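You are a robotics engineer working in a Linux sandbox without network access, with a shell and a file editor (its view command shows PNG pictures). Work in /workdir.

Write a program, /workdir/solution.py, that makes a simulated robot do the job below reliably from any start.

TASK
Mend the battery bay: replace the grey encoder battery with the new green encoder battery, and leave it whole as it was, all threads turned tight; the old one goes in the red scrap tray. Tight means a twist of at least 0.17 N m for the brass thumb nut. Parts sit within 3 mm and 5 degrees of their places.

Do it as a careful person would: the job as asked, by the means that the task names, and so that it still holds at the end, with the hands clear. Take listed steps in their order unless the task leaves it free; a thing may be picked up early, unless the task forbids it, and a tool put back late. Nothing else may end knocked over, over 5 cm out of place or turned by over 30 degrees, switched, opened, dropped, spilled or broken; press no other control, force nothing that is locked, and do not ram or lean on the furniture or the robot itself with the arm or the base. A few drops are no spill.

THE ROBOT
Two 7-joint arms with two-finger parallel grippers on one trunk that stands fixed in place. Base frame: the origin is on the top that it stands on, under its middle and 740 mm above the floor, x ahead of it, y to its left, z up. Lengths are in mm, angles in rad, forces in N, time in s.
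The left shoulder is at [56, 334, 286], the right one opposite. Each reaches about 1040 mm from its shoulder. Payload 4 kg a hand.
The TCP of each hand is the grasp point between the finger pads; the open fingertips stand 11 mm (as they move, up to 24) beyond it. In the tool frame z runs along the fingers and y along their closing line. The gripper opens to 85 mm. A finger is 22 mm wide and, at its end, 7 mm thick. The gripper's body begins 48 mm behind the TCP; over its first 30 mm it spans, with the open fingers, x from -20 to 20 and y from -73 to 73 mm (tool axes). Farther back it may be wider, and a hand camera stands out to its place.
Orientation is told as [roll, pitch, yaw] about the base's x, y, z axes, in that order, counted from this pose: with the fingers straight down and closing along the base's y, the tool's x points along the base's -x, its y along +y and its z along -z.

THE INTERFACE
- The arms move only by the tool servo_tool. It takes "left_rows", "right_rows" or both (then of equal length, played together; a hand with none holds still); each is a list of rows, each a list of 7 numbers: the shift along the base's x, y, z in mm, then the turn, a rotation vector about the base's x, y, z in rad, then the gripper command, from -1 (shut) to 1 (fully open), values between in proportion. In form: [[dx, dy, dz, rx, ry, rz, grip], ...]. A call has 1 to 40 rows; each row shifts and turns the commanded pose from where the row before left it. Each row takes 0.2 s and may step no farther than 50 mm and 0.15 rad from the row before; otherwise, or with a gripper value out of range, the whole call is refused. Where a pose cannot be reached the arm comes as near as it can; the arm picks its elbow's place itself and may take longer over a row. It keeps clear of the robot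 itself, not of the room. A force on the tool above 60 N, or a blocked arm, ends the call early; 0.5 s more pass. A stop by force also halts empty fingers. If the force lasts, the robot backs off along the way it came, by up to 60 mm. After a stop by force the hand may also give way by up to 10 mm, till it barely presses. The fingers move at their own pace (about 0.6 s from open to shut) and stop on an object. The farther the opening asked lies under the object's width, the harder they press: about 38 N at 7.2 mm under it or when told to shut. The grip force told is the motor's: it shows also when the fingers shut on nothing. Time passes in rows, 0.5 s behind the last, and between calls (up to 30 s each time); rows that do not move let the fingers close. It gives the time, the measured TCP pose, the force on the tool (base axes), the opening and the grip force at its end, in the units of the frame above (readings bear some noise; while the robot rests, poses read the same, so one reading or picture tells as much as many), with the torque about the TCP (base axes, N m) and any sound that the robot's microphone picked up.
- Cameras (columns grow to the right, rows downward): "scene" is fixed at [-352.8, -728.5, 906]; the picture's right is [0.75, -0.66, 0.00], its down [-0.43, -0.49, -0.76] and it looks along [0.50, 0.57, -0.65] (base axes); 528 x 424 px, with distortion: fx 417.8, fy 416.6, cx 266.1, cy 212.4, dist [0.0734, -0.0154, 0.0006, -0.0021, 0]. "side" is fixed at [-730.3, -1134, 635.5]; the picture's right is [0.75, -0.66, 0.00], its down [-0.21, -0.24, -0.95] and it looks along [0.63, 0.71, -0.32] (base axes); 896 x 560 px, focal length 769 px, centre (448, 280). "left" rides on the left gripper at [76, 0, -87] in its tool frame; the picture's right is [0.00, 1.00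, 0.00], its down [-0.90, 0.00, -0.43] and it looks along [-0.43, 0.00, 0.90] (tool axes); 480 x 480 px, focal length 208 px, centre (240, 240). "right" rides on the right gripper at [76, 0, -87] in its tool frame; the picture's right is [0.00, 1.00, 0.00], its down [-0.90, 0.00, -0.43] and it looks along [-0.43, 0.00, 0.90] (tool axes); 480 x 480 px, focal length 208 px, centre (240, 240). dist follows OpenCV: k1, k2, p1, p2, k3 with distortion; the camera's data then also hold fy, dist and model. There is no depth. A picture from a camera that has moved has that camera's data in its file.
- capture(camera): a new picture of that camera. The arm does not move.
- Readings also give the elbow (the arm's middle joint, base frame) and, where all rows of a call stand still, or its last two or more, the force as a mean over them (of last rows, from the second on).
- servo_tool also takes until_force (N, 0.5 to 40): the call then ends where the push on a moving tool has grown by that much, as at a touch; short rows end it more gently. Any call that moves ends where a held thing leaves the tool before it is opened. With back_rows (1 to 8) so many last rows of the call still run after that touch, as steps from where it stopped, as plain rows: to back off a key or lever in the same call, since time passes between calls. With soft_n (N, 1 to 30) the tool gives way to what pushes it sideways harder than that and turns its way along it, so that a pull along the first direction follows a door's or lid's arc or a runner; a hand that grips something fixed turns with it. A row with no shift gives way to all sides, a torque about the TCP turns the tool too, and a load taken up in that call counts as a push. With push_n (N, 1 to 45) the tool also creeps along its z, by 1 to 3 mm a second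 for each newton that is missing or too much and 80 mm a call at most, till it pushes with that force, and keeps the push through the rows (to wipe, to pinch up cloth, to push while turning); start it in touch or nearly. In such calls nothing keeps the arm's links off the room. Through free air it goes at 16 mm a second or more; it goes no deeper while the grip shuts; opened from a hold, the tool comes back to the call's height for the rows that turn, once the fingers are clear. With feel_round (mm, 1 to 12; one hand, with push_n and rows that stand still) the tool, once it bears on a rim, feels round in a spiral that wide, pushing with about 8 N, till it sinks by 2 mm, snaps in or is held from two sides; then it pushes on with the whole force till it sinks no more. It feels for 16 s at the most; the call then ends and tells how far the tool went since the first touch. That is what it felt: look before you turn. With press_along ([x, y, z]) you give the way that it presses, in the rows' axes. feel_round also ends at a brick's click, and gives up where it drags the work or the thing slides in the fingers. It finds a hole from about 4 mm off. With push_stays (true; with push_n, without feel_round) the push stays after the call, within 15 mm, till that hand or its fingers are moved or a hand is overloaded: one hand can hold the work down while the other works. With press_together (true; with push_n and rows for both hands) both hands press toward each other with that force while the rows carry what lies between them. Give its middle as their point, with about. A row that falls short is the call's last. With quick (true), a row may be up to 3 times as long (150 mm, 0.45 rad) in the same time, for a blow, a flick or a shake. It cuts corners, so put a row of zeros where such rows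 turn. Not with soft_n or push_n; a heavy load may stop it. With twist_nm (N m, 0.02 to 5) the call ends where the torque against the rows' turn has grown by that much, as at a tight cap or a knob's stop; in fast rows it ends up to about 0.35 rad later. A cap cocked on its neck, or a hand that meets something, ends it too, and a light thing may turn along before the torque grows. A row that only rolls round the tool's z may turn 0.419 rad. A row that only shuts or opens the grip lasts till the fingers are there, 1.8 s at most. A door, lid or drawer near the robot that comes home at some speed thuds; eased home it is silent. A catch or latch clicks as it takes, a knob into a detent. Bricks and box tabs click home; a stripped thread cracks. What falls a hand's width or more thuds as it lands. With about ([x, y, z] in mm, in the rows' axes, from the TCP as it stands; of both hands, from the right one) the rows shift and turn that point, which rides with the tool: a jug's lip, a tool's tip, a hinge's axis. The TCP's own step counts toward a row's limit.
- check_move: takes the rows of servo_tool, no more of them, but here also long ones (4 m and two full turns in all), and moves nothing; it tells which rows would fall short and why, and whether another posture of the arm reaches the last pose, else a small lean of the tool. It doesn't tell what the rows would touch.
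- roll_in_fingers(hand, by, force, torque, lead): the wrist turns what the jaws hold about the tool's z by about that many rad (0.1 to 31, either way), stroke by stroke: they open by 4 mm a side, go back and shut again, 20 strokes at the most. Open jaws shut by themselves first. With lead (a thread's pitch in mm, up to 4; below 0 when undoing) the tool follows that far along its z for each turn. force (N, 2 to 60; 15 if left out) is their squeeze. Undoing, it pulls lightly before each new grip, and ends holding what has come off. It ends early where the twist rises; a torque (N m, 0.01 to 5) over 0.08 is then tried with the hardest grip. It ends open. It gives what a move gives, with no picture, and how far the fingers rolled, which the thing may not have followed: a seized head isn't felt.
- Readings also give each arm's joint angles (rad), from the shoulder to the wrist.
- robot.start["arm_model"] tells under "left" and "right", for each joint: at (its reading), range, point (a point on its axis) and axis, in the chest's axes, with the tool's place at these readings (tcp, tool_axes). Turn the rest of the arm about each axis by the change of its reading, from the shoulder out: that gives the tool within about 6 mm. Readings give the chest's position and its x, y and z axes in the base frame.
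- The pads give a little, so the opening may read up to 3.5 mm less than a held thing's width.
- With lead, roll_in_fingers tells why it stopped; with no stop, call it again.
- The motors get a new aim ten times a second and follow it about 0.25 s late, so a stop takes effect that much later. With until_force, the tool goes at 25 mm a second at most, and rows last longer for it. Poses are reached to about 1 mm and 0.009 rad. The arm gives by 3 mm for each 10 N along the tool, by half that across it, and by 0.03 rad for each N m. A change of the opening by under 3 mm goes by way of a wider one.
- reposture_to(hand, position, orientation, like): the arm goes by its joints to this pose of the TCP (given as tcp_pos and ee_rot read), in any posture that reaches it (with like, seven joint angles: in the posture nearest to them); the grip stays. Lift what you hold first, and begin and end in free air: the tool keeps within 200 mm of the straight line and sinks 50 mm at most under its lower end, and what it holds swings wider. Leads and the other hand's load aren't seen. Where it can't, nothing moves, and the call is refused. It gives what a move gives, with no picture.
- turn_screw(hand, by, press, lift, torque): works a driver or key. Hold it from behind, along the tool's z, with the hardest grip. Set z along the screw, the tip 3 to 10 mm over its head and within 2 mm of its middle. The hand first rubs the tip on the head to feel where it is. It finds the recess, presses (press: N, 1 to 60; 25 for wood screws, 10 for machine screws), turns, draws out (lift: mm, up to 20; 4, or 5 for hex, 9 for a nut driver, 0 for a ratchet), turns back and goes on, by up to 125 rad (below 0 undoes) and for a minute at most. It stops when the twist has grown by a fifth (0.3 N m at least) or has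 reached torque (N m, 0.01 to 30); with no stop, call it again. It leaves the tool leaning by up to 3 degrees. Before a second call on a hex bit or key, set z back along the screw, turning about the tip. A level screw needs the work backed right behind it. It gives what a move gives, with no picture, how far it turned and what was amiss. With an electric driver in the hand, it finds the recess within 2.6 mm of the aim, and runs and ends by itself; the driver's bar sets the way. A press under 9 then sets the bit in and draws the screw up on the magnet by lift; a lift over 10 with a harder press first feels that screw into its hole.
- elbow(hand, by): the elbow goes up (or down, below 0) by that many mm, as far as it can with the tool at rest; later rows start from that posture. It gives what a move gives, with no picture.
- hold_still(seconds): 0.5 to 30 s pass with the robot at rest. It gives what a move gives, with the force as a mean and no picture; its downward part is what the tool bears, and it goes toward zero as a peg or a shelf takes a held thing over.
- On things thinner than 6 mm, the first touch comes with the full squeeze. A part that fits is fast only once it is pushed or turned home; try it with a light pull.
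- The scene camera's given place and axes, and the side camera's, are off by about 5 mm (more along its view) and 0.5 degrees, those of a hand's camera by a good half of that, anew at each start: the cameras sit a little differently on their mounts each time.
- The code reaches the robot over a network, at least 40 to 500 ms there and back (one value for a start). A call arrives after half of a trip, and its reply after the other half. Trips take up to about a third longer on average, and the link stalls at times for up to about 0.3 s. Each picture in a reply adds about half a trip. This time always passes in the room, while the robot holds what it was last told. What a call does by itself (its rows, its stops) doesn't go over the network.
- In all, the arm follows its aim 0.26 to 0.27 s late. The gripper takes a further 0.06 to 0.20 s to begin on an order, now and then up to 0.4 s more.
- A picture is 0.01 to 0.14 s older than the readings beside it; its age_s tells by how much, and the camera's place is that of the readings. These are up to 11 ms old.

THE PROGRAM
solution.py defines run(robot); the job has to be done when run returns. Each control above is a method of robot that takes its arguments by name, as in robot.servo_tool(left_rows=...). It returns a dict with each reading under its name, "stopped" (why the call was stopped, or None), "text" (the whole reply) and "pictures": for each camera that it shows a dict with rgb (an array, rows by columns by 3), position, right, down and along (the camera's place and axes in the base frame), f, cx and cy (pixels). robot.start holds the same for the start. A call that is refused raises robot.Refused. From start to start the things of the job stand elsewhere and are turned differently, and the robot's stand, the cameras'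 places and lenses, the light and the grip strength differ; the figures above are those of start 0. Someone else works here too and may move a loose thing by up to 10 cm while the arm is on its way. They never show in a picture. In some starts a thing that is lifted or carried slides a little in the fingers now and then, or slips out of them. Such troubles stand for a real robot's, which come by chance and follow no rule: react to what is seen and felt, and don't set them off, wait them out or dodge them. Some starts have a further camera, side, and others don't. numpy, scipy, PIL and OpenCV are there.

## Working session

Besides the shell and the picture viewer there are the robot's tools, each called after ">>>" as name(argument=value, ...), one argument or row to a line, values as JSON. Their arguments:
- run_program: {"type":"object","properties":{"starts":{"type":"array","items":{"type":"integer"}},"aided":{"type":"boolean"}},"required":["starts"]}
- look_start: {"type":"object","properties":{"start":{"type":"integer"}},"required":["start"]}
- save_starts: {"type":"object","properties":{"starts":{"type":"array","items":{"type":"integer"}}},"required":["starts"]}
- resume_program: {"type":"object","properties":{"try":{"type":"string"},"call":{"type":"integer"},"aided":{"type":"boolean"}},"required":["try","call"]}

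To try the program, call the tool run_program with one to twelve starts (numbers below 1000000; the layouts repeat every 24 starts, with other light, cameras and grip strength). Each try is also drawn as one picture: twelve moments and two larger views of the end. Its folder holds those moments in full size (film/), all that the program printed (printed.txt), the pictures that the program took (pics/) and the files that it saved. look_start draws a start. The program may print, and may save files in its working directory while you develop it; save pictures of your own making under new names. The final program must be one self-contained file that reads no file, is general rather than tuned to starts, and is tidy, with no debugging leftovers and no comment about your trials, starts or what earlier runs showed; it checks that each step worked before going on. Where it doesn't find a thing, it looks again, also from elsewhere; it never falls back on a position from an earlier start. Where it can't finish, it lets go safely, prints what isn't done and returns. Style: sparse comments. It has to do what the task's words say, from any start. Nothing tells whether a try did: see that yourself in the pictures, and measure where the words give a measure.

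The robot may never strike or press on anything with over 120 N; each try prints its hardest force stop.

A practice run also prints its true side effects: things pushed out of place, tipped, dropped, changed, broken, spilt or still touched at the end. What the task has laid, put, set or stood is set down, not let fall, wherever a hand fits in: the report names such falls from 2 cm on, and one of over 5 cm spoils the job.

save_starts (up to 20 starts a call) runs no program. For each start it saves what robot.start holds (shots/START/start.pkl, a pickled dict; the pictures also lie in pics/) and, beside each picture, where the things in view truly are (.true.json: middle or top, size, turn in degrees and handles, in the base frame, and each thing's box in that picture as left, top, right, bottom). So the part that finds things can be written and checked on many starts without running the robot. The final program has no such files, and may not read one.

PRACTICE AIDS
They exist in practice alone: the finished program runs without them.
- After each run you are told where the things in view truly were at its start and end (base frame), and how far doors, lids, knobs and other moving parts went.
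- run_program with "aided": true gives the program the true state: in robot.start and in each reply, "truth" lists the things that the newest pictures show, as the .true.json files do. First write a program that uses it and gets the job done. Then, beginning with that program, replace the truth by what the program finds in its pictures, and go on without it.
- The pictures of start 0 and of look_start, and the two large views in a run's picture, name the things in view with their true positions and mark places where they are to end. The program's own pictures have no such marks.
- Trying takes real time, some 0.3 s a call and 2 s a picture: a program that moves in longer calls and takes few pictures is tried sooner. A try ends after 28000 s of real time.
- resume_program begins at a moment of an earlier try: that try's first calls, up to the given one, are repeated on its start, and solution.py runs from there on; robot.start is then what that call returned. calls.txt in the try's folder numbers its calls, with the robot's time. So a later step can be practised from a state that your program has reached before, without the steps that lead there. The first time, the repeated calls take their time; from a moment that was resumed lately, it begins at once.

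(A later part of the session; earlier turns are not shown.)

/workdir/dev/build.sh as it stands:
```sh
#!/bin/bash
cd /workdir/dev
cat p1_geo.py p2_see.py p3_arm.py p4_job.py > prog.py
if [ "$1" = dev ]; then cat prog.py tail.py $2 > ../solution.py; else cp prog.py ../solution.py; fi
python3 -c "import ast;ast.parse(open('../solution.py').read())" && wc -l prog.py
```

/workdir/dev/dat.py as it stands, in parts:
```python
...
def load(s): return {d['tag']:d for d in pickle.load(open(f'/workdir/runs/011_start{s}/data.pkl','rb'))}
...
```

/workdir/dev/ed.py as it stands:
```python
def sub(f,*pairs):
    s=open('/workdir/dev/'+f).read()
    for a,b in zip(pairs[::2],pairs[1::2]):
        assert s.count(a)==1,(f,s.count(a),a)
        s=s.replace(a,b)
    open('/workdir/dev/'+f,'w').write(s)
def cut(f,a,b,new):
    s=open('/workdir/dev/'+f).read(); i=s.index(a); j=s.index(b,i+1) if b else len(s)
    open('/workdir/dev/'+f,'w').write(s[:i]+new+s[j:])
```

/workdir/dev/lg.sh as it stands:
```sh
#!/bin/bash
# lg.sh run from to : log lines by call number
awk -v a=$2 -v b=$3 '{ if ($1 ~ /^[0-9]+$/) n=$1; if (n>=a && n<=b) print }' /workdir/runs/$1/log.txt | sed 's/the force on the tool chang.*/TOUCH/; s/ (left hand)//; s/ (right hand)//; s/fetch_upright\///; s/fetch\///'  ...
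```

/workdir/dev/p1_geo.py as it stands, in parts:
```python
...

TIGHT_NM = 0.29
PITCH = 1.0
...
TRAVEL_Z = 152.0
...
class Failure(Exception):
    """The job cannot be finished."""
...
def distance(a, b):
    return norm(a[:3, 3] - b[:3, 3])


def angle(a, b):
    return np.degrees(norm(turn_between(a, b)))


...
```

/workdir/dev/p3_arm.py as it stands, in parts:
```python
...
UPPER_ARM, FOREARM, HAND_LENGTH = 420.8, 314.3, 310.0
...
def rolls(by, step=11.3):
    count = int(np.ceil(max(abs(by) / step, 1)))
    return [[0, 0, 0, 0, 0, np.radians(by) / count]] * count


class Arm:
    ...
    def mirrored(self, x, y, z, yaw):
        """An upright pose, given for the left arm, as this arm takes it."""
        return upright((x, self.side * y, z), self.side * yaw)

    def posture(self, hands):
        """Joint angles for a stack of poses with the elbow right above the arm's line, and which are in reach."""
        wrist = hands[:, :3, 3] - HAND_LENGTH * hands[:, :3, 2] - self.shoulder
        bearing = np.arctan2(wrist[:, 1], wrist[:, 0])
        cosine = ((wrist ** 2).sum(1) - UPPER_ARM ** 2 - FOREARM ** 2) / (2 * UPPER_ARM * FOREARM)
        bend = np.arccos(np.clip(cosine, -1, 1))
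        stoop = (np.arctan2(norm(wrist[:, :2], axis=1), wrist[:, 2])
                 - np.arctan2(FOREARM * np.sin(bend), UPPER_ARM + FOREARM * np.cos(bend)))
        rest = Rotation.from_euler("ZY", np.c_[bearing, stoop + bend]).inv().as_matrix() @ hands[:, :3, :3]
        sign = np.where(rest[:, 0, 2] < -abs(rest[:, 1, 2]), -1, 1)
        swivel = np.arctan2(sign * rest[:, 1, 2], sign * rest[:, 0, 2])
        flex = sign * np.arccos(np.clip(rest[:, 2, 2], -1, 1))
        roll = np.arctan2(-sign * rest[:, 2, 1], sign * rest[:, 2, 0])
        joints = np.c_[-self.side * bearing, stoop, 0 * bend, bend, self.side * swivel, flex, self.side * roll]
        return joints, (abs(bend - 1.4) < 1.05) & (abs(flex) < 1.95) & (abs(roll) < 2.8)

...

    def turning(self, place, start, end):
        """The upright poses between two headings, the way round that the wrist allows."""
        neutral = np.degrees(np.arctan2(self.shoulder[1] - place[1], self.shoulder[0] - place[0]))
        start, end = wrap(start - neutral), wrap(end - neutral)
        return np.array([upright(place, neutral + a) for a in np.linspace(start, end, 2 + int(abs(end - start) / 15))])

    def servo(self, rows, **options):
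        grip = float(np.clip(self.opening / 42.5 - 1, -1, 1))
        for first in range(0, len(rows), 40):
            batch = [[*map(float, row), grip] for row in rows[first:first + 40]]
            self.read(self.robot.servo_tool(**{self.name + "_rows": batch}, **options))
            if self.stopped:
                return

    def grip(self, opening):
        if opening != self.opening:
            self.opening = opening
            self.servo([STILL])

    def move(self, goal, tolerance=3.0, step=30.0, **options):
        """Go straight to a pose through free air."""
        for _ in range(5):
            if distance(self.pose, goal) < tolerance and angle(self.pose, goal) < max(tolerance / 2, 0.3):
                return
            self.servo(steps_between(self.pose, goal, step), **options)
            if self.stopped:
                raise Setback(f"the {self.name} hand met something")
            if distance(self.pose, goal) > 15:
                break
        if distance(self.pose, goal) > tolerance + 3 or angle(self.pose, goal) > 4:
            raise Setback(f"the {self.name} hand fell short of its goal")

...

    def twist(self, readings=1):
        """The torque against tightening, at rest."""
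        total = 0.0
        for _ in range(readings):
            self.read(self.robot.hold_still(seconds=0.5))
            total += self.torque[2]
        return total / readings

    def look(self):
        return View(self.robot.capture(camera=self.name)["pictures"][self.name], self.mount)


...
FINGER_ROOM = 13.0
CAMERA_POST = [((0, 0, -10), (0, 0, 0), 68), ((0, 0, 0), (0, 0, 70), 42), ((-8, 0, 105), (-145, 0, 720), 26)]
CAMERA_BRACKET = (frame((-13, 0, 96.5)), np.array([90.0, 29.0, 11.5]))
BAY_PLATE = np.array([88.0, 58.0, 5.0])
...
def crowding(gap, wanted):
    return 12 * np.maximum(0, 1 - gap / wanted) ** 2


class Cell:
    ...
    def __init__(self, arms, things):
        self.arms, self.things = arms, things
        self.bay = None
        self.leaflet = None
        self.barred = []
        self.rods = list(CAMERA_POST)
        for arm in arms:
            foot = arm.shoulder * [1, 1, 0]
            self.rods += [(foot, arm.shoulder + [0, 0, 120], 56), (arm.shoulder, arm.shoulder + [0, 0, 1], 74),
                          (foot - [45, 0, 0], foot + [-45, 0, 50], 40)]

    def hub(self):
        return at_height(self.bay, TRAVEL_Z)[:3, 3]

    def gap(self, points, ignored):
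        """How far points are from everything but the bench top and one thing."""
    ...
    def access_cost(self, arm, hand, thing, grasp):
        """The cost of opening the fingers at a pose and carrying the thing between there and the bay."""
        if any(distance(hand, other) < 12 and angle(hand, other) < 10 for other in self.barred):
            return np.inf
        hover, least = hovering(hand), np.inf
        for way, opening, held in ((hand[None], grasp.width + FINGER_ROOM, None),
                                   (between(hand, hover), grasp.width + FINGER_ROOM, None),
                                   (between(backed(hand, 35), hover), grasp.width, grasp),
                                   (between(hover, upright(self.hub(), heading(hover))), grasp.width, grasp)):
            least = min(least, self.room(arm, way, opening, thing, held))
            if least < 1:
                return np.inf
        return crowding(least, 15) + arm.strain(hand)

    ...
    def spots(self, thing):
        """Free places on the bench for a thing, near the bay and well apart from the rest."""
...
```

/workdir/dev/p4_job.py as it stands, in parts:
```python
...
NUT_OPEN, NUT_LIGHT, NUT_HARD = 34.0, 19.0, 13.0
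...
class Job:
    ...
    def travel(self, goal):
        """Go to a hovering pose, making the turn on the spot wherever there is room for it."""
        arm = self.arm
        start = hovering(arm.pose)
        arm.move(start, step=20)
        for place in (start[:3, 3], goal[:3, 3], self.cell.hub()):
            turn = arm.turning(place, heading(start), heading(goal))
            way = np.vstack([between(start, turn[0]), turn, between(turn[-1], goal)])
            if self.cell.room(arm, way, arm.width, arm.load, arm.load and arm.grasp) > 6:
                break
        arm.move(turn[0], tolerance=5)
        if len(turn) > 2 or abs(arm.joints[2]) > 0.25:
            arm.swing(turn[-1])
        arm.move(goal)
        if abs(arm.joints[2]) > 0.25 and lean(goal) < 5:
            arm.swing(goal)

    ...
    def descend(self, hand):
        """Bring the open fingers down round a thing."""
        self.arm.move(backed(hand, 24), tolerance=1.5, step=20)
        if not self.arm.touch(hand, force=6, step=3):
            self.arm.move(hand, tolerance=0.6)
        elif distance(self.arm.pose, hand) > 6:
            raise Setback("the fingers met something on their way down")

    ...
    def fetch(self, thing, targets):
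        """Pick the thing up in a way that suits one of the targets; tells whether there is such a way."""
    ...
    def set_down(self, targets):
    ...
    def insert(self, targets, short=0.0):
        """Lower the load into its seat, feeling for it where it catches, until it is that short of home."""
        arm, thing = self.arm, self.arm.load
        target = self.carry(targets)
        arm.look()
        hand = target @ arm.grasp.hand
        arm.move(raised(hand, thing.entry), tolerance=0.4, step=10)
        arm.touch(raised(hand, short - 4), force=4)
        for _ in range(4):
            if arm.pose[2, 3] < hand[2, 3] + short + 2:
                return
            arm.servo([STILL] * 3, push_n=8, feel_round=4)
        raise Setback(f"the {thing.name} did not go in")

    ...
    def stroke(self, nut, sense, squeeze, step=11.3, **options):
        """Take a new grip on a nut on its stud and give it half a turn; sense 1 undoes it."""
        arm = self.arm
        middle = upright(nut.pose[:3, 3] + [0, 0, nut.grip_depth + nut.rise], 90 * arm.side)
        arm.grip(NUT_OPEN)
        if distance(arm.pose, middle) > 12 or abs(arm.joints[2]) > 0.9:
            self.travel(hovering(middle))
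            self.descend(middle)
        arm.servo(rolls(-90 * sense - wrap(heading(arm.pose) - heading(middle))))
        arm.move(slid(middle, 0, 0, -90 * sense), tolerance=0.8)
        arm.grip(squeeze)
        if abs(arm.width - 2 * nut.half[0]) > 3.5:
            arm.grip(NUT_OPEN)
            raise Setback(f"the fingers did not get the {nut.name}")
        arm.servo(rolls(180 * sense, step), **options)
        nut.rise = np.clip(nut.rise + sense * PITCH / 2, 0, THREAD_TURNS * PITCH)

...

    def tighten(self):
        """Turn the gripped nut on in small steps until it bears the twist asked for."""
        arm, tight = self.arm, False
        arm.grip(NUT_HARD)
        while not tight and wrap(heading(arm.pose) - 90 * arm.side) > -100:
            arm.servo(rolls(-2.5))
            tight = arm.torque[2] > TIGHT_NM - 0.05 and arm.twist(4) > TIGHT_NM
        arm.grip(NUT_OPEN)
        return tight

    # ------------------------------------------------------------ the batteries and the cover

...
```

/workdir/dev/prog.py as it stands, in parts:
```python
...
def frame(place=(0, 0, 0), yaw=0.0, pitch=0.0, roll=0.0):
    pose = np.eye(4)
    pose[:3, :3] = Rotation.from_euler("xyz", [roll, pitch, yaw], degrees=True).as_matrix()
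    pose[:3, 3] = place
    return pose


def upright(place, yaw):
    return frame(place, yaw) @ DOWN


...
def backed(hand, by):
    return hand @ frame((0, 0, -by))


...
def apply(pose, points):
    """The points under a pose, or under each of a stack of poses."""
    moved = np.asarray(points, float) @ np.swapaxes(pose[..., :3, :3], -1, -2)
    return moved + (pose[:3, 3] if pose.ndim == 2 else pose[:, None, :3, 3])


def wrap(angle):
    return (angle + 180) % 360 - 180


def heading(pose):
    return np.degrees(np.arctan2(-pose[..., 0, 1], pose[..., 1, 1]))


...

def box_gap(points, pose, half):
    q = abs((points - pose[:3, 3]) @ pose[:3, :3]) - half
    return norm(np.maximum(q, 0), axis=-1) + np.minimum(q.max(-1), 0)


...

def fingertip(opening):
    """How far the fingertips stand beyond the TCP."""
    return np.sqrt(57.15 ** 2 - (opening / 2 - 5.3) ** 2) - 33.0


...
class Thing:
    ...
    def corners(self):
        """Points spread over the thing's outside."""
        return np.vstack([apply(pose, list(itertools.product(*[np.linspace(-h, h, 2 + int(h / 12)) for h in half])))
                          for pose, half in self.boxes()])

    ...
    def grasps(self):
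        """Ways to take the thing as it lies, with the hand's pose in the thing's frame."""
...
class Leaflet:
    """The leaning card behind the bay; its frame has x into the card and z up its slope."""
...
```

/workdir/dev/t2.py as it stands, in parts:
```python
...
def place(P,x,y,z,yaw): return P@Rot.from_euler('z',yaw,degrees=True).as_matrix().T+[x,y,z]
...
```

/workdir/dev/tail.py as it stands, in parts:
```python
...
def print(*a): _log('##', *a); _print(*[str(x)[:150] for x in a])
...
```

```bash
cd /workdir/dev; python3 - <<'E'
from ed import *
cut('p1_geo.py','def box_gap','def fingertip','''def outside(excess):
    return norm(np.maximum(excess, 0), axis=-1) + np.minimum(excess.max(-1), 0)


def box_gap(points, pose, half):
    return outside(abs((points - pose[:3, 3]) @ pose[:3, :3]) - half)


def rod_gap(points, a, b, radius):
    length = norm(np.subtract(b, a))
    offset, axis = points - np.add(a, b) / 2, np.subtract(b, a) / length
    return outside(np.stack([norm(np.cross(offset, axis), axis=-1) - radius, abs(offset @ axis) - length / 2], -1))


''')
cut('p3_arm.py','    def turning(self','    def servo','''    def neutral(self, place):
        """The heading at which the last joint is in the middle of its range."""
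        return np.degrees(np.arctan2(self.shoulder[1] - place[1], self.shoulder[0] - place[0]))

    def turning(self, place, start, end):
        """Upright poses at a place that lead from one pose's heading to another's, the way that the wrist allows."""
        offsets = []
        for hand in (start, end):
            neutral = self.neutral(backed(hand, HAND_LENGTH)[:3, 3])
            offsets.append(np.clip(wrap(heading(hand) - neutral) + wrap(neutral - self.neutral(place)), -145, 145))
        return np.array([upright(place, self.neutral(place) + offset)
                         for offset in np.linspace(*offsets, 2 + int(np.ptp(offsets) / 15))])

''')
sub('p3_arm.py','(abs(roll) < 2.8)','(abs(roll) < 2.92)','upright(self.hub(), heading(hover))','arm.turning(self.hub(), hover, hover)[0]',
'[((0, 0, -10), (0, 0, 0), 68), ((0, 0, 0), (0, 0, 70), 42), ((-8, 0, 105), (-145, 0, 720), 26)]','[((0, 0, 0), (0, 0, 48), 55), ((0, 0, 0), (0, 0, 90), 42), ((-8, 0, 105), (-145, 0, 720), 22)]',
'''[(foot, arm.shoulder + [0, 0, 120], 56), (arm.shoulder, arm.shoulder + [0, 0, 1], 74),
                          (foot - [45, 0, 0], foot + [-45, 0, 50], 40)]''','''[(foot, arm.shoulder + [0, 0, 150], 51), (foot - [45, 0, 0], foot + [-45, 0, 85], 38),
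                          (arm.shoulder - [0, 0, 50], arm.shoulder + [0, 0, 50], 62)]''','crowding(least, 15)','crowding(least, 18)')
sub('p4_job.py','arm.turning(place, heading(start), heading(goal))','arm.turning(place, start, goal)')
E
./build.sh dev; cat > t7.py <<'E'
# grasp coverage map
from t6 import *
rng=np.random.default_rng(int(sys.argv[1])); bx=int(sys.argv[2]); lf=(bx+int(sys.argv[3]),int(sys.argv[4]),0)
J=Job(rb); C=J.cell; C.bay=frame((bx,0,0),-90); C.leaflet=Leaflet(*lf); J.tray.pose=frame((60,190,12.5),-80)
t=J.new if sys.argv[5]=='b' else J.nuts[0]
for x in range(280,-61,-20):
    row=''
    for y in range(40,-381,-20):
        n=k=0
        for yaw in np.arange(4)*45+rng.uniform(0,45):
            t.pose=frame((x,y,t.half[2]),yaw); P=apply(t.pose,t.corners())
            if min(C.gap(P,t).min()+3,box_gap(P,C.bay,BAY_PLATE).min())<0: continue
            n+=1; k+=not any(C.access_cost(a,t.pose@g.hand,t,g)<np.inf for g in t.grasps() for a in J.arms[::-1])
            if t is not J.new: break
        row+=' #' if n==0 else ' .' if k==0 else f' {k}'
    print(f'{x:4d}',row)
E
python3 t7.py 0 115 70 -60 b > /tmp/a.txt & python3 t7.py 1 115 100 100 b >/tmp/b.txt; wait; python3 t7.py 1 115 70 0 n >/tmp/c.txt; paste /tmp/a.txt /tmp/b.txt /tmp/c.txt | tr -d ' '
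python3 - <<'E'
import pickle,glob,sys
sys.path.insert(0,'/workdir/dev')
from prog import *
for f in sorted(glob.glob('/workdir/runs/012_*/pics.pkl')):
    o=[]
    for p in pickle.load(open(f,'rb')):
        if p['load']:
            e=(p['pose']@inv(p['grasp']))[:3,3]; c=min((np.array(t['centre']) for t in p['truth'] if 'centre' in t),key=lambda c:norm(c-e)); o.append(((c-e)@p['pose'][:3,:3]).round().astype(int).tolist())
    print(f[14:26],o)
E
```

```text
1145 prog.py
280##################4444	280##########242....22222	280###############1111111
260##################2444	260##########1.........22	260###############1111111
240##################1444	240##########...........2	240###############111..11
220##################2444	220##########1.........22	220###############11...11
200##################2444	200#########...........2.	200###############1....11
180##################2424	180#######1.............2	180###############.1....1
160##########..#.11134444	160########............22	160########1.......111111
140########........244444	140########..........1222	140########.......1111111
120########........2###14	120########..........##14	120########......11111#11
100########.........####1	100########........######	100########.....1111####1
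80########........######	80########........######	80########.....111######
60########........######	60########........######	60#######......111######
40#######........2######	40######..........######	40#####11......111######
20######..........######	20######..........######	20######.......111######
0######...........####1	0######...........#####	0######........111####1
-20######1..........####2	-20######1..........####1	-20######.........11####1
-40#####11............124	-40#####1.............123	-40#####11.........111111
-601###141..............1	-601###122...........1.21	-601###11..............11
012_start0/p [[1, 0, 0], [1, 0, 0], [0, 1, 2], [0, 0, 0]]
012_start18/ [[1, -1, 0], [1, 0, 0], [0, 0, 1], [-1, 0, 1], [-1, 0, -1], [-1, 0, -1], [0, 0, 3], [1, 0, 0], [1, 0, 0]]
012_start4/p [[0, -1, 0], [0, -1, 1], [1, 0, 2], [0, 0, -1], [-1, 0, 1], [1, 0, 3], [0, 0, -1], [1, 0, 0]]
012_start7/p [[-1, 0, -1], [0, 0, -1], [-1, 0, 2], [0, 0, -1], [0, 0, -1], [0, 0, 1], [0, 0, 1], [1, 0, 0], [1, 1, 0]]
```

```bash
cd /workdir/dev; python3 - <<'E'
from ed import *
sub('p3_arm.py','''        for _ in range(5):
            if distance(self.pose, goal) < tolerance and angle(self.pose, goal) < max(tolerance / 2, 0.3):''','''        for _ in range(3):
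            if distance(self.pose, goal) < tolerance and angle(self.pose, goal) < 0.6 * tolerance:''')
cut('p3_arm.py','    def twist(','    def look','')
cut('p4_job.py','    def tighten(','    # -----','''    def tighten(self):
        """Turn the gripped nut on in small steps until it takes the twist asked for."""
        arm, twists = self.arm, [0.0] * 3
        arm.grip(NUT_HARD)
        while np.mean(twists[-3:]) < TIGHT_NM and wrap(heading(arm.pose) - 90 * arm.side) > -110:
            arm.servo(rolls(-2.0))
            twists.append(arm.torque[2])
        arm.grip(NUT_OPEN)
        return np.mean(twists[-3:]) >= TIGHT_NM

''')
sub('p1_geo.py','TIGHT_NM = 0.29','TIGHT_NM = 0.34')
sub('p4_job.py','tolerance=0.6','tolerance=0.9','tolerance=0.4','tolerance=0.8','-90 * sense), tolerance=0.8)','-90 * sense), tolerance=1.2)','tolerance=1.5','tolerance=2.0')
E
cat > x1.py <<'E'
def _round(job):
    def step(thing):
        if not job.fetch(thing, job.cell.spots(thing)): raise Failure('no grasp')
        job.arm.look()
        job.travel(job.arm.mirrored(job.cell.bay[0, 3], 0, TRAVEL_Z + 10, 90)); job.arm.look()
        job.set_down(job.cell.spots(thing)); job.arm.look()
    return step
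_steps = Job.steps
Job.steps = lambda s: _steps(s)[:4] + [('round', _round(s), s.new)] * 2
E
./build.sh dev x1.py
```

```text
1137 prog.py
```

>>> run_program(
  starts=[0,1,2,3,5,6,8,9,10,11,13,21],
  aided=true,
)

```text
start 0: the program ran to its end; ended at 185 s after 82 calls; force stops 0; side effects: none; picture: runs/013_start0/film.png
truly, at the start (base frame, mm): battery cover middle [115.0, 0.0, 87.0], turned -90.0 degrees; green encoder battery middle [43.0, -235.0, 13.0], turned -67.0 degrees; brass thumb nut middle [115.0, 56.0, 90.0], turned -90.0 degrees; brass thumb nut middle [115.0, -56.0, 90.0], turned -90.0 degrees; grey encoder battery middle [115.0, 0.0, 63.0], turned -90.0 degrees; gripper leaflet middle [214.0, -690.0, 133.0], turned -90.0 degrees; carton leaflet middle [234.0, 910.0, 133.0], turned -90.0 degrees; red tape gun middle [-86.0, 644.0, 29.0], turned 10.0 degrees
truly, at the end (base frame, mm): battery cover middle [115.0, 0.0, 87.0], turned -90.0 degrees; green encoder battery middle [113.0, -159.0, 13.0], turned -180.0 degrees; brass thumb nut middle [115.0, 56.0, 90.0], turned -90.0 degrees; brass thumb nut middle [115.0, -56.0, 90.0], turned -90.0 degrees; grey encoder battery middle [115.0, 0.0, 63.0], turned -90.0 degrees; gripper leaflet middle [214.0, -690.0, 133.0], turned -90.0 degrees; carton leaflet middle [234.0, 910.0, 133.0], turned -90.0 degrees; red tape gun middle [-86.0, 644.0, 29.0], turned 10.0 degrees
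The battery bay is mended.

start 1: the program ran to its end; ended at 185 s after 93 calls; force stops 0; side effects: none; picture: runs/013_start1/film.png
truly, at the start (base frame, mm): battery cover middle [115.0, 0.0, 87.0], turned -90.0 degrees; green encoder battery middle [7.0, -244.0, 13.0], turned -95.0 degrees; brass thumb nut middle [115.0, 56.0, 90.0], turned -90.0 degrees; brass thumb nut middle [115.0, -56.0, 90.0], turned -90.0 degrees; grey encoder battery middle [115.0, 0.0, 63.0], turned -90.0 degrees; red scrap tray top [47.0, 183.0, 4.0], turned -103.0 degrees; gripper leaflet middle [214.0, -690.0, 133.0], turned -90.0 degrees; carton leaflet middle [234.0, 910.0, 133.0], turned -90.0 degrees; red tape gun middle [-86.0, 644.0, 29.0], turned 10.0 degrees
truly, at the end (base frame, mm): battery cover middle [115.0, 0.0, 87.0], turned -90.0 degrees; green encoder battery middle [115.0, -145.0, 13.0], turned -91.0 degrees; brass thumb nut middle [115.0, 56.0, 90.0], turned -90.0 degrees; brass thumb nut middle [115.0, -56.0, 90.0], turned -90.0 degrees; grey encoder battery middle [115.0, 0.0, 63.0], turned -90.0 degrees; red scrap tray top [47.0, 183.0, 4.0], turned -103.0 degrees; gripper leaflet middle [214.0, -690.0, 133.0], turned -90.0 degrees; carton leaflet middle [234.0, 910.0, 133.0], turned -90.0 degrees; red tape gun middle [-86.0, 644.0, 29.0], turned 10.0 degrees
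Setback: the battery bay was not seen
The battery bay is mended.

start 2: the program ran to its end; ended at 185 s after 82 calls; force stops 0; side effects: none; picture: runs/013_start2/film.png
truly, at the start (base frame, mm): battery cover middle [115.0, 0.0, 87.0], turned -90.0 degrees; green encoder battery middle [51.0, -114.0, 13.0], turned 137.0 degrees; brass thumb nut middle [115.0, 56.0, 90.0], turned -90.0 degrees; brass thumb nut middle [115.0, -56.0, 90.0], turned -90.0 degrees; grey encoder battery middle [115.0, 0.0, 63.0], turned -90.0 degrees; red scrap tray top [102.0, 207.0, 4.0], turned -85.0 degrees; gripper leaflet middle [214.0, -690.0, 133.0], turned -90.0 degrees; carton leaflet middle [234.0, 910.0, 133.0], turned -90.0 degrees; red tape gun middle [-86.0, 644.0, 29.0], turned 10.0 degrees
truly, at the end (base frame, mm): battery cover middle [115.0, 0.0, 87.0], turned -90.0 degrees; green encoder battery middle [114.0, -160.0, 13.0], turned 180.0 degrees; brass thumb nut middle [115.0, 56.0, 90.0], turned -90.0 degrees; brass thumb nut middle [115.0, -56.0, 90.0], turned -90.0 degrees; grey encoder battery middle [115.0, 0.0, 63.0], turned -90.0 degrees; red scrap tray top [102.0, 207.0, 4.0], turned -85.0 degrees; gripper leaflet middle [214.0, -690.0, 133.0], turned -90.0 degrees; carton leaflet middle [234.0, 910.0, 133.0], turned -90.0 degrees; red tape gun middle [-86.0, 644.0, 29.0], turned 10.0 degrees
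The battery bay is mended.

start 3: the program ran to its end; ended at 248 s after 135 calls; force stops 0; side effects: none; picture: runs/013_start3/film.png
truly, at the start (base frame, mm): battery cover middle [115.0, 0.0, 87.0], turned -90.0 degrees; green encoder battery middle [78.0, -121.0, 13.0], turned -112.0 degrees; brass thumb nut middle [115.0, 56.0, 90.0], turned -90.0 degrees; brass thumb nut middle [115.0, -56.0, 90.0], turned -90.0 degrees; grey encoder battery middle [115.0, 0.0, 63.0], turned -90.0 degrees; red scrap tray top [11.0, 173.0, 4.0], turned -103.0 degrees; gripper leaflet middle [214.0, -690.0, 133.0], turned -90.0 degrees; carton leaflet middle [234.0, 910.0, 133.0], turned -90.0 degrees; red tape gun middle [-86.0, 644.0, 29.0], turned 10.0 degrees
truly, at the end (base frame, mm): battery cover middle [115.0, 0.0, 87.0], turned -90.0 degrees; green encoder battery middle [94.0, -166.0, 15.0], turned -71.0 degrees; brass thumb nut middle [115.0, 56.0, 90.0], turned -90.0 degrees; brass thumb nut middle [115.0, -56.0, 90.0], turned -90.0 degrees; grey encoder battery middle [115.0, 0.0, 63.0], turned -90.0 degrees; red scrap tray top [11.0, 173.0, 4.0], turned -103.0 degrees; gripper leaflet middle [214.0, -690.0, 133.0], turned -90.0 degrees; carton leaflet middle [234.0, 910.0, 133.0], turned -90.0 degrees; red tape gun middle [-86.0, 644.0, 29.0], turned 10.0 degrees
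Setback: the battery bay was not seen
Setback: the green battery slipped out of the fingers
Setback: the left hand met something
Setback: the green battery slipped out of the fingers
Setback: the green battery is not where it was
Setback: the fingers did not get the green battery
Setback: the green battery is not where it was
Setback: the fingers did not get the green battery
Setback: the green battery is not where it was
Stopped: too many setbacks. Not done: round.

start 5: the program ran to its end; ended at 177 s after 83 calls; force stops 0; side effects: none; picture: runs/013_start5/film.png
truly, at the start (base frame, mm): battery cover middle [165.0, 0.0, 87.0], turned -90.0 degrees; green encoder battery middle [52.0, -230.0, 13.0], turned 96.0 degrees; brass thumb nut middle [165.0, 56.0, 90.0], turned -90.0 degrees; brass thumb nut middle [165.0, -56.0, 90.0], turned -90.0 degrees; grey encoder battery middle [165.0, 0.0, 63.0], turned -90.0 degrees; red scrap tray top [153.0, 198.0, 4.0], turned -74.0 degrees; gripper leaflet middle [264.0, -690.0, 133.0], turned -90.0 degrees; battery leaflet middle [311.0, -79.0, 128.0], turned -91.0 degrees; jaw sensor middle [55.0, -540.0, 14.0], turned -90.0 degrees; blue air fitting middle [60.0, -470.0, 13.0], turned -90.0 degrees; scrap tray middle [153.0, 198.0, 13.0], turned -74.0 degrees; spacer bush middle [-15.0, -540.0, 8.0], turned -180.0 degrees; knurled nut middle [-10.0, -470.0, 8.0], turned -90.0 degrees; sliding jaw middle [-85.0, -543.0, 19.0], turned 90.0 degrees; gripper finger middle [-85.0, -471.0, 26.0], turned 90.0 degrees
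truly, at the end (base frame, mm): battery cover middle [165.0, 0.0, 87.0], turned -90.0 degrees; green encoder battery middle [164.0, -144.0, 13.0], turned -90.0 degrees; brass thumb nut middle [165.0, 56.0, 90.0], turned -90.0 degrees; brass thumb nut middle [165.0, -56.0, 90.0], turned -90.0 degrees; grey encoder battery middle [165.0, 0.0, 63.0], turned -90.0 degrees; red scrap tray top [153.0, 198.0, 4.0], turned -74.0 degrees; gripper leaflet middle [264.0, -690.0, 133.0], turned -90.0 degrees; carton leaflet middle [284.0, 910.0, 133.0], turned -90.0 degrees; red tape gun middle [-36.0, 644.0, 29.0], turned 10.0 degrees; brown carton back top flap middle [4.0, 870.0, 11.0], turned to 0.0 degrees (shut 90.0, open 0.0); jaw sensor middle [55.0, -540.0, 14.0], turned -90.0 degrees
truly, parts that move: brown carton back top flap turns from 90 (shut) to 0 (open) degrees: 0 at the start, 0 to 0 on the way, 0 at the end
The battery bay is mended.

start 6: the program ran to its end; ended at 170 s after 78 calls; force stops 0; side effects: none; picture: runs/013_start6/film.png
truly, at the start (base frame, mm): battery cover middle [115.0, 0.0, 87.0], turned -90.0 degrees; green encoder battery middle [155.0, -125.0, 13.0], turned 76.0 degrees; brass thumb nut middle [115.0, 56.0, 90.0], turned -90.0 degrees; brass thumb nut middle [115.0, -56.0, 90.0], turned -90.0 degrees; grey encoder battery middle [115.0, 0.0, 63.0], turned -90.0 degrees; red scrap tray top [21.0, 170.0, 4.0], turned -118.0 degrees; gripper leaflet middle [214.0, -690.0, 133.0], turned -90.0 degrees; carton leaflet middle [234.0, 910.0, 133.0], turned -90.0 degrees; red tape gun middle [-86.0, 644.0, 29.0], turned 10.0 degrees
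truly, at the end (base frame, mm): battery cover middle [115.0, 0.0, 87.0], turned -90.0 degrees; green encoder battery middle [114.0, -161.0, 13.0], turned -180.0 degrees; brass thumb nut middle [115.0, 56.0, 90.0], turned -90.0 degrees; brass thumb nut middle [115.0, -56.0, 90.0], turned -90.0 degrees; grey encoder battery middle [115.0, 0.0, 63.0], turned -90.0 degrees; red scrap tray top [21.0, 170.0, 4.0], turned -118.0 degrees; gripper leaflet middle [214.0, -690.0, 133.0], turned -90.0 degrees; carton leaflet middle [234.0, 910.0, 133.0], turned -90.0 degrees; red tape gun middle [-86.0, 644.0, 29.0], turned 10.0 degrees
The battery bay is mended.

start 8: the program ran to its end; ended at 176 s after 79 calls; force stops 0; side effects: none; picture: runs/013_start8/film.png
truly, at the start (base frame, mm): battery cover middle [115.0, 0.0, 87.0], turned -90.0 degrees; green encoder battery middle [77.0, -146.0, 13.0], turned 113.0 degrees; brass thumb nut middle [115.0, 56.0, 90.0], turned -90.0 degrees; brass thumb nut middle [115.0, -56.0, 90.0], turned -90.0 degrees; grey encoder battery middle [115.0, 0.0, 63.0], turned -90.0 degrees; red scrap tray top [43.0, 182.0, 4.0], turned -66.0 degrees; gripper leaflet middle [214.0, -690.0, 133.0], turned -90.0 degrees; carton leaflet middle [234.0, 910.0, 133.0], turned -90.0 degrees; red tape gun middle [-86.0, 644.0, 29.0], turned 10.0 degrees
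truly, at the end (base frame, mm): battery cover middle [115.0, 0.0, 87.0], turned -90.0 degrees; green encoder battery middle [115.0, -160.0, 13.0], turned 59.0 degrees; brass thumb nut middle [115.0, 56.0, 90.0], turned -90.0 degrees; brass thumb nut middle [115.0, -56.0, 90.0], turned -90.0 degrees; grey encoder battery middle [115.0, 0.0, 63.0], turned -90.0 degrees; red scrap tray top [43.0, 182.0, 4.0], turned -66.0 degrees; gripper leaflet middle [214.0, -690.0, 133.0], turned -90.0 degrees; carton leaflet middle [234.0, 910.0, 133.0], turned -90.0 degrees; red tape gun middle [-86.0, 644.0, 29.0], turned 10.0 degrees
The battery bay is mended.

start 9: the program ran to its end; ended at 196 s after 80 calls; force stops 0; side effects: none; picture: runs/013_start9/film.png
truly, at the start (base frame, mm): battery cover middle [115.0, 0.0, 87.0], turned -90.0 degrees; green encoder battery middle [-1.0, -202.0, 13.0], turned -115.0 degrees; brass thumb nut middle [115.0, 56.0, 90.0], turned -90.0 degrees; brass thumb nut middle [115.0, -56.0, 90.0], turned -90.0 degrees; grey encoder battery middle [115.0, 0.0, 63.0], turned -90.0 degrees; red scrap tray top [74.0, 189.0, 4.0], turned -65.0 degrees; gripper leaflet middle [214.0, -690.0, 133.0], turned -90.0 degrees; carton leaflet middle [234.0, 910.0, 133.0], turned -90.0 degrees; red tape gun middle [-86.0, 644.0, 29.0], turned 10.0 degrees
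truly, at the end (base frame, mm): battery cover middle [115.0, 0.0, 87.0], turned -90.0 degrees; green encoder battery middle [116.0, -161.0, 13.0], turned 0.0 degrees; brass thumb nut middle [115.0, 56.0, 90.0], turned -90.0 degrees; brass thumb nut middle [115.0, -56.0, 90.0], turned -90.0 degrees; grey encoder battery middle [115.0, 0.0, 63.0], turned -90.0 degrees; red scrap tray top [74.0, 189.0, 4.0], turned -65.0 degrees; gripper leaflet middle [214.0, -690.0, 133.0], turned -90.0 degrees; carton leaflet middle [234.0, 910.0, 133.0], turned -90.0 degrees; red tape gun middle [-86.0, 644.0, 29.0], turned 10.0 degrees
The battery bay is mended.

start 10: the program ran to its end; ended at 183 s after 83 calls; force stops 0; side effects: none; picture: runs/013_start10/film.png
truly, at the start (base frame, mm): battery cover middle [115.0, 0.0, 87.0], turned -90.0 degrees; green encoder battery middle [129.0, -183.0, 13.0], turned 0.0 degrees; brass thumb nut middle [115.0, 56.0, 90.0], turned -90.0 degrees; brass thumb nut middle [115.0, -56.0, 90.0], turned -90.0 degrees; grey encoder battery middle [115.0, 0.0, 63.0], turned -90.0 degrees; red scrap tray top [15.0, 188.0, 4.0], turned -91.0 degrees; gripper leaflet middle [214.0, -690.0, 133.0], turned -90.0 degrees; carton leaflet middle [234.0, 910.0, 133.0], turned -90.0 degrees; red tape gun middle [-86.0, 644.0, 29.0], turned 10.0 degrees
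truly, at the end (base frame, mm): battery cover middle [115.0, 0.0, 87.0], turned -90.0 degrees; green encoder battery middle [117.0, -142.0, 13.0], turned 60.0 degrees; brass thumb nut middle [115.0, 56.0, 90.0], turned -90.0 degrees; brass thumb nut middle [115.0, -56.0, 90.0], turned -90.0 degrees; grey encoder battery middle [115.0, 0.0, 63.0], turned -90.0 degrees; red scrap tray top [15.0, 188.0, 4.0], turned -91.0 degrees; gripper leaflet middle [214.0, -690.0, 133.0], turned -90.0 degrees; carton leaflet middle [234.0, 910.0, 133.0], turned -90.0 degrees; red tape gun middle [-86.0, 644.0, 29.0], turned 10.0 degrees
The battery bay is mended.

start 11: the program ran to its end; ended at 163 s after 81 calls; force stops 0; side effects: none; picture: runs/013_start11/film.png
truly, at the start (base frame, mm): battery cover middle [115.0, 0.0, 87.0], turned -90.0 degrees; green encoder battery middle [42.0, -136.0, 13.0], turned -105.0 degrees; brass thumb nut middle [115.0, 56.0, 90.0], turned -90.0 degrees; brass thumb nut middle [115.0, -56.0, 90.0], turned -90.0 degrees; grey encoder battery middle [115.0, 0.0, 63.0], turned -90.0 degrees; red scrap tray top [31.0, 165.0, 4.0], turned -61.0 degrees; gripper leaflet middle [214.0, -690.0, 133.0], turned -90.0 degrees; carton leaflet middle [234.0, 910.0, 133.0], turned -90.0 degrees; red tape gun middle [-86.0, 644.0, 29.0], turned 10.0 degrees
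truly, at the end (base frame, mm): battery cover middle [115.0, 0.0, 87.0], turned -90.0 degrees; green encoder battery middle [115.0, -143.0, 13.0], turned -90.0 degrees; brass thumb nut middle [115.0, 56.0, 90.0], turned -90.0 degrees; brass thumb nut middle [115.0, -56.0, 90.0], turned -90.0 degrees; grey encoder battery middle [115.0, 0.0, 63.0], turned -90.0 degrees; red scrap tray top [31.0, 165.0, 4.0], turned -61.0 degrees; gripper leaflet middle [214.0, -690.0, 133.0], turned -90.0 degrees; carton leaflet middle [234.0, 910.0, 133.0], turned -90.0 degrees; red tape gun middle [-86.0, 644.0, 29.0], turned 10.0 degrees
The battery bay is mended.

start 13: the program ran to its end; ended at 121 s after 55 calls; force stops 0; side effects: none; picture: runs/013_start13/film.png
truly, at the start (base frame, mm): battery cover middle [115.0, 0.0, 87.0], turned -90.0 degrees; green encoder battery middle [175.0, -216.0, 13.0], turned -165.0 degrees; brass thumb nut middle [115.0, 56.0, 90.0], turned -90.0 degrees; brass thumb nut middle [115.0, -56.0, 90.0], turned -90.0 degrees; grey encoder battery middle [115.0, 0.0, 63.0], turned -90.0 degrees; red scrap tray top [71.0, 188.0, 4.0], turned -70.0 degrees; gripper leaflet middle [214.0, -690.0, 133.0], turned -90.0 degrees; carton leaflet middle [234.0, 910.0, 133.0], turned -90.0 degrees; red tape gun middle [-86.0, 644.0, 29.0], turned 10.0 degrees
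truly, at the end (base frame, mm): battery cover middle [115.0, 0.0, 87.0], turned -90.0 degrees; green encoder battery middle [219.0, -211.0, 13.0], turned -64.0 degrees; brass thumb nut middle [115.0, 56.0, 90.0], turned -90.0 degrees; brass thumb nut middle [115.0, -56.0, 90.0], turned -90.0 degrees; grey encoder battery middle [115.0, 0.0, 63.0], turned -90.0 degrees; red scrap tray top [71.0, 188.0, 4.0], turned -70.0 degrees; gripper leaflet middle [214.0, -690.0, 133.0], turned -90.0 degrees; carton leaflet middle [234.0, 910.0, 133.0], turned -90.0 degrees; red tape gun middle [-86.0, 644.0, 29.0], turned 10.0 degrees
Setback: the green battery slipped out of the fingers
Stopped: no grasp. Not done: round; round.

start 21: the program ran to its end; ended at 171 s after 83 calls; force stops 0; side effects: none; picture: runs/013_start21/film.png
truly, at the start (base frame, mm): battery cover middle [115.0, 0.0, 87.0], turned -90.0 degrees; green encoder battery middle [189.0, -48.0, 13.0], turned -89.0 degrees; brass thumb nut middle [115.0, 56.0, 90.0], turned -90.0 degrees; brass thumb nut middle [115.0, -56.0, 90.0], turned -90.0 degrees; grey encoder battery middle [115.0, 0.0, 63.0], turned -90.0 degrees; red scrap tray top [60.0, 178.0, 4.0], turned -114.0 degrees; gripper leaflet middle [214.0, -690.0, 133.0], turned -90.0 degrees; carton leaflet middle [234.0, 910.0, 133.0], turned -90.0 degrees; red tape gun middle [-86.0, 644.0, 29.0], turned 10.0 degrees
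truly, at the end (base frame, mm): battery cover middle [115.0, 0.0, 87.0], turned -90.0 degrees; green encoder battery middle [116.0, -161.0, 13.0], turned 180.0 degrees; brass thumb nut middle [115.0, 56.0, 90.0], turned -90.0 degrees; brass thumb nut middle [115.0, -56.0, 90.0], turned -90.0 degrees; grey encoder battery middle [115.0, 0.0, 63.0], turned -90.0 degrees; red scrap tray top [60.0, 178.0, 4.0], turned -114.0 degrees; gripper leaflet middle [214.0, -690.0, 133.0], turned -90.0 degrees; carton leaflet middle [234.0, 910.0, 133.0], turned -90.0 degrees; red tape gun middle [-86.0, 644.0, 29.0], turned 10.0 degrees
The battery bay is mended.
```

```bash
cd /workdir; for s in 3 13; do echo == $s; awk '/take\/grip/{c++} c>=2' runs/013_start$s/log.txt | grep -v "descend\|sight scrap" | sed 's/step\///; s/fetch\///; s/cov\[[^ ]* //; s/ bra.*//; s/ T [^ ]*//; s/ q [^ ]*//; s/ up .*//' | cut -c1-200 | head -42; done; python3 - <<'E'
import pickle,glob,sys
sys.path.insert(0,'/workdir/dev')
from prog import *
for f in sorted(glob.glob('/workdir/runs/013_*/pics.pkl')):
    o=[]
    for p in pickle.load(open(f,'rb')):
        if p['load']:
            e=(p['pose']@inv(p['grasp']))[:3,3]; t=min((t for t in p['truth'] if 'centre' in t),key=lambda t:norm(t['centre']-e)); o.append(((t['centre']-e)@p['pose'][:3,:3]).round().astype(int).tolist()+[t['tilt']])
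    print(f[18:26],str(o).replace(' ',''))
E
```

```text
== 3
53 t106 L take/grip p 78.5,-122.1,34.4 r 0.0,0.1,67.7 F -0.1,0.6,1.3 w 29.8 
54 t108 L take/lift/move p 77.7,-122.5,154.0 r 0.0,0.1,67.7 F 0.0,0.5,-0.2 w 29.8 
55 look PIC gre[78,-122,132]y-112.0t0
56 t110 L travel/swing p 77.6,-122.7,153.7 r 0.1,0.0,89.9 F -0.6,-0.2,0.7 w 29.8 
57 t112 L travel/move p 115.6,0.2,162.5 r 0.1,0.1,89.9 F 0.1,0.1,0.2 w 29.8 
58 look PIC gre[116,0,141]y-90.0t0
59 t114 L set_down/carry/travel/move p 117.4,-144.5,152.3 r 0.1,-0.1,89.8 F -0.8,0.5,-0.5 w 29.8 
60 set_down/look PIC gre[117,-144,131]y-90.0t0
61 t116 L set_down/move p 113.6,-143.6,70.1 r -0.3,0.2,89.3 F 0.8,-0.1,0.0 w 29.8 
62 t121 L set_down/touch p 115.5,-144.0,34.4 r 0.1,-0.1,89.9 F 0.2,-0.3,-0.2 w 29.8 STOP row 20 (left hand): the force on the tool changed by as much as was asked; the 
63 t122 L set_down/release/grip p 115.5,-144.1,34.3 r 0.1,-0.1,89.9 F 0.1,-0.1,-0.3 w 42.6 
64 t124 L set_down/move p 116.2,-144.7,152.5 r 0.1,0.1,89.3 F 0.7,-0.7,-0.5 w 42.6 
65 look PIC gre[116,-144,13]y-90.0t0
66 take/confirm/look PIC gre[116,-144,13]y-90.0t0
     sight green battery 0.98 [ 115.8 -143.5   12.5] -90.7
67 t128 L take/move p 115.1,-143.8,73.5 r -0.3,-0.3,89.3 F 0.2,0.6,-0.1 w 42.6 
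68 take/confirm/look PIC gre[116,-144,13]y-90.0t0
     sight green battery 0.99 [ 115.8 -144.    12.5] -90.7
73 t134 L take/grip p 115.5,-143.7,35.4 r 0.0,0.2,88.9 F 0.0,-1.1,0.5 w 30.2 
74 t136 L take/lift/move p 115.3,-141.0,152.3 r 0.0,0.3,88.9 F -0.5,-0.6,-0.1 w 19.7 
## Setback: the green battery slipped out of the fingers
75 t137 L locate/travel/move p 115.8,-141.6,153.0 r 0.0,0.2,88.9 F 0.1,-0.4,1.8 w 19.7 STOP row 1 (left hand): the held thing left the tool; the commanded pose is now the 
## Setback: the left hand met something
76 t138 L locate/travel/move p 116.0,-118.8,168.8 r 0.1,0.1,89.9 F -0.4,0.3,-0.2 w 19.7 
77 t140 L locate/grip p 115.7,-119.1,168.6 r 0.1,0.0,89.9 F 0.2,0.8,-0.1 w 85.2 
78 locate/look PIC gre[80,-158,13]y-9.0t0
     sight green battery 0.98 [  79.4 -157.5   12.5] -9.3
79 t145 L take/grip p 115.7,-119.1,168.6 r 0.1,0.0,89.9 F 0.5,-0.1,1.3 w 43.1 
80 t150 L take/travel/swing p 115.5,-119.4,168.2 r 0.0,0.0,170.7 F -0.5,0.2,0.9 w 43.1 
81 t151 L take/travel/move p 80.4,-157.0,153.7 r -0.2,0.1,170.7 F -0.8,-0.5,0.1 w 43.1 
82 take/confirm/look PIC gre[80,-158,13]y-9.0t0
     sight green battery 0.98 [  79.4 -158.4   12.5] -9.8
83 t152 L take/move p 78.7,-158.8,73.4 r 0.3,-0.3,170.1 F 0.4,0.0,-0.3 w 43.1 
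84 take/confirm/look PIC gre[80,-158,13]y-9.0t0
     sight green battery 0.99 [  80.2 -158.3   12.5] -9.6
87 t157 L take/grip p 79.1,-159.6,34.1 r -0.1,0.0,170.6 F -0.7,0.1,1.1 w 30.0 
88 t159 L take/lift/move p 80.2,-157.7,152.5 r -0.1,0.0,170.6 F -0.2,-0.3,-0.2 w 30.0 
89 look PIC gre[80,-158,131]y-9.0t0
90 t163 L travel/swing p 79.9,-157.7,152.3 r -0.2,0.0,110.4 F -0.7,0.1,0.1 w 20.4 stopped (left hand): the held thing left the tool; the commanded pose is now the measured  heard: thud
## Setback: the green battery slipped out of the fingers
91 t165 L locate/travel/swing p 79.4,-157.9,152.1 r -0.2,0.0,90.1 F -1.0,-0.1,-0.3 w 20.4 
92 t166 L locate/travel/move p 116.1,-120.1,170.8 r 0.2,0.0,89.8 F -0.1,0.4,-0.1 w 20.4 
== 13
43 t91 L take/grip p 173.4,-215.6,34.4 r 0.2,-0.1,14.4 F -0.2,0.3,-0.7 w 30.1 
44 t93 L take/lift/move p 173.7,-216.6,152.8 r 0.2,-0.1,14.4 F -0.5,-0.2,-0.7 w 30.1 
45 look PIC gre[175,-216,131]y-165.0t0
46 t96 L travel/move p 114.4,-0.1,160.8 r -0.4,0.4,14.4 F 0.3,0.5,0.4 w 20.3 STOP row 8 (left hand): the held thing left the tool; the commanded pose is now the  heard: thud
## Setback: the green battery slipped out of the fingers
47 t100 L locate/travel/swing p 114.7,-0.1,160.3 r 0.0,0.1,89.9 F -0.8,0.3,0.6 w 20.3 
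48 t102 L locate/travel/move p 114.4,-121.9,169.6 r 0.1,-0.1,89.9 F -0.6,-0.3,0.5 w 20.3 
49 t104 L locate/grip p 114.6,-121.6,169.7 r 0.1,0.0,90.0 F 0.6,-0.2,0.9 w 85.6 
50 locate/look PIC gre[219,-211,13]y-64.0t0
     sight green battery 0.97 [ 217.1 -210.1   12.5] -64.2
## Stopped: no grasp. Not done: round; round.
51 t109 L finish/rest/travel/swing p 114.9,-121.5,169.6 r 0.1,0.0,179.8 F -0.7,-0.4,-1.1 w 85.6 
52 t112 L finish/rest/travel/move p 164.5,119.3,338.9 r 0.1,0.0,-179.8 F -0.7,-0.3,1.3 w 85.6 
53 t116 L finish/rest/walk/swing p 214.7,330.4,419.7 r 0.0,-0.3,-90.1 F 0.0,0.5,0.4 w 85.6 
54 t119 L finish/rest/walk/swing p 180.2,520.0,410.2 r -0.3,-0.2,-45.0 F 0.1,0.4,0.6 w 85.6 
55 t121 L finish/rest/walk/swing p 149.9,740.2,399.6 r 0.0,0.1,0.0 F 0.8,0.6,0.0 w 85.6 
start0/p [[0,0,1,0],[0,0,0,15],[0,0,-1,0],[0,0,-1,0],[0,0,0,0],[0,-1,-1,0]]
start1/p [[0,0,0,0],[-1,0,0,16],[-1,1,-1,0],[-1,0,0,0],[0,0,1,0],[-1,0,0,0]]
start10/ [[-1,0,0,0],[-1,0,0,0],[-1,0,0,0],[-1,0,-1,0],[-2,0,0,0],[-2,-1,0,0]]
start11/ [[0,0,0,0],[0,0,1,1],[0,0,0,0],[0,-1,0,0],[0,0,0,0],[0,0,-2,0]]
start13/ [[-1,0,0,0]]
start2/p [[1,0,1,0],[1,0,1,0],[0,0,0,0],[-1,0,0,0],[-1,0,0,0],[-1,0,0,0]]
start21/ [[0,-1,0,0],[0,0,0,0],[0,0,-1,0],[0,0,0,0],[0,0,1,1],[0,0,0,0]]
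start3/p [[0,0,0,0],[1,0,-1,0],[0,0,-1,0],[0,0,0,0]]
start5/p [[-2,0,0,0],[-2,0,0,15],[-1,0,1,0],[2,-1,0,0],[2,0,0,0],[1,0,-1,0]]
start6/p [[-1,0,1,0],[-1,0,0,0],[-1,0,0,0],[-1,0,0,0],[-1,0,-1,0],[-1,0,0,0]]
start8/p [[0,0,0,0],[-1,0,0,0],[0,0,-1,0],[-1,0,0,0],[-1,0,-1,0],[0,0,0,0]]
start9/p [[0,0,0,0],[0,0,4,1],[0,1,4,1],[-1,0,1,0],[-1,1,0,0],[-1,0,0,0]]
```

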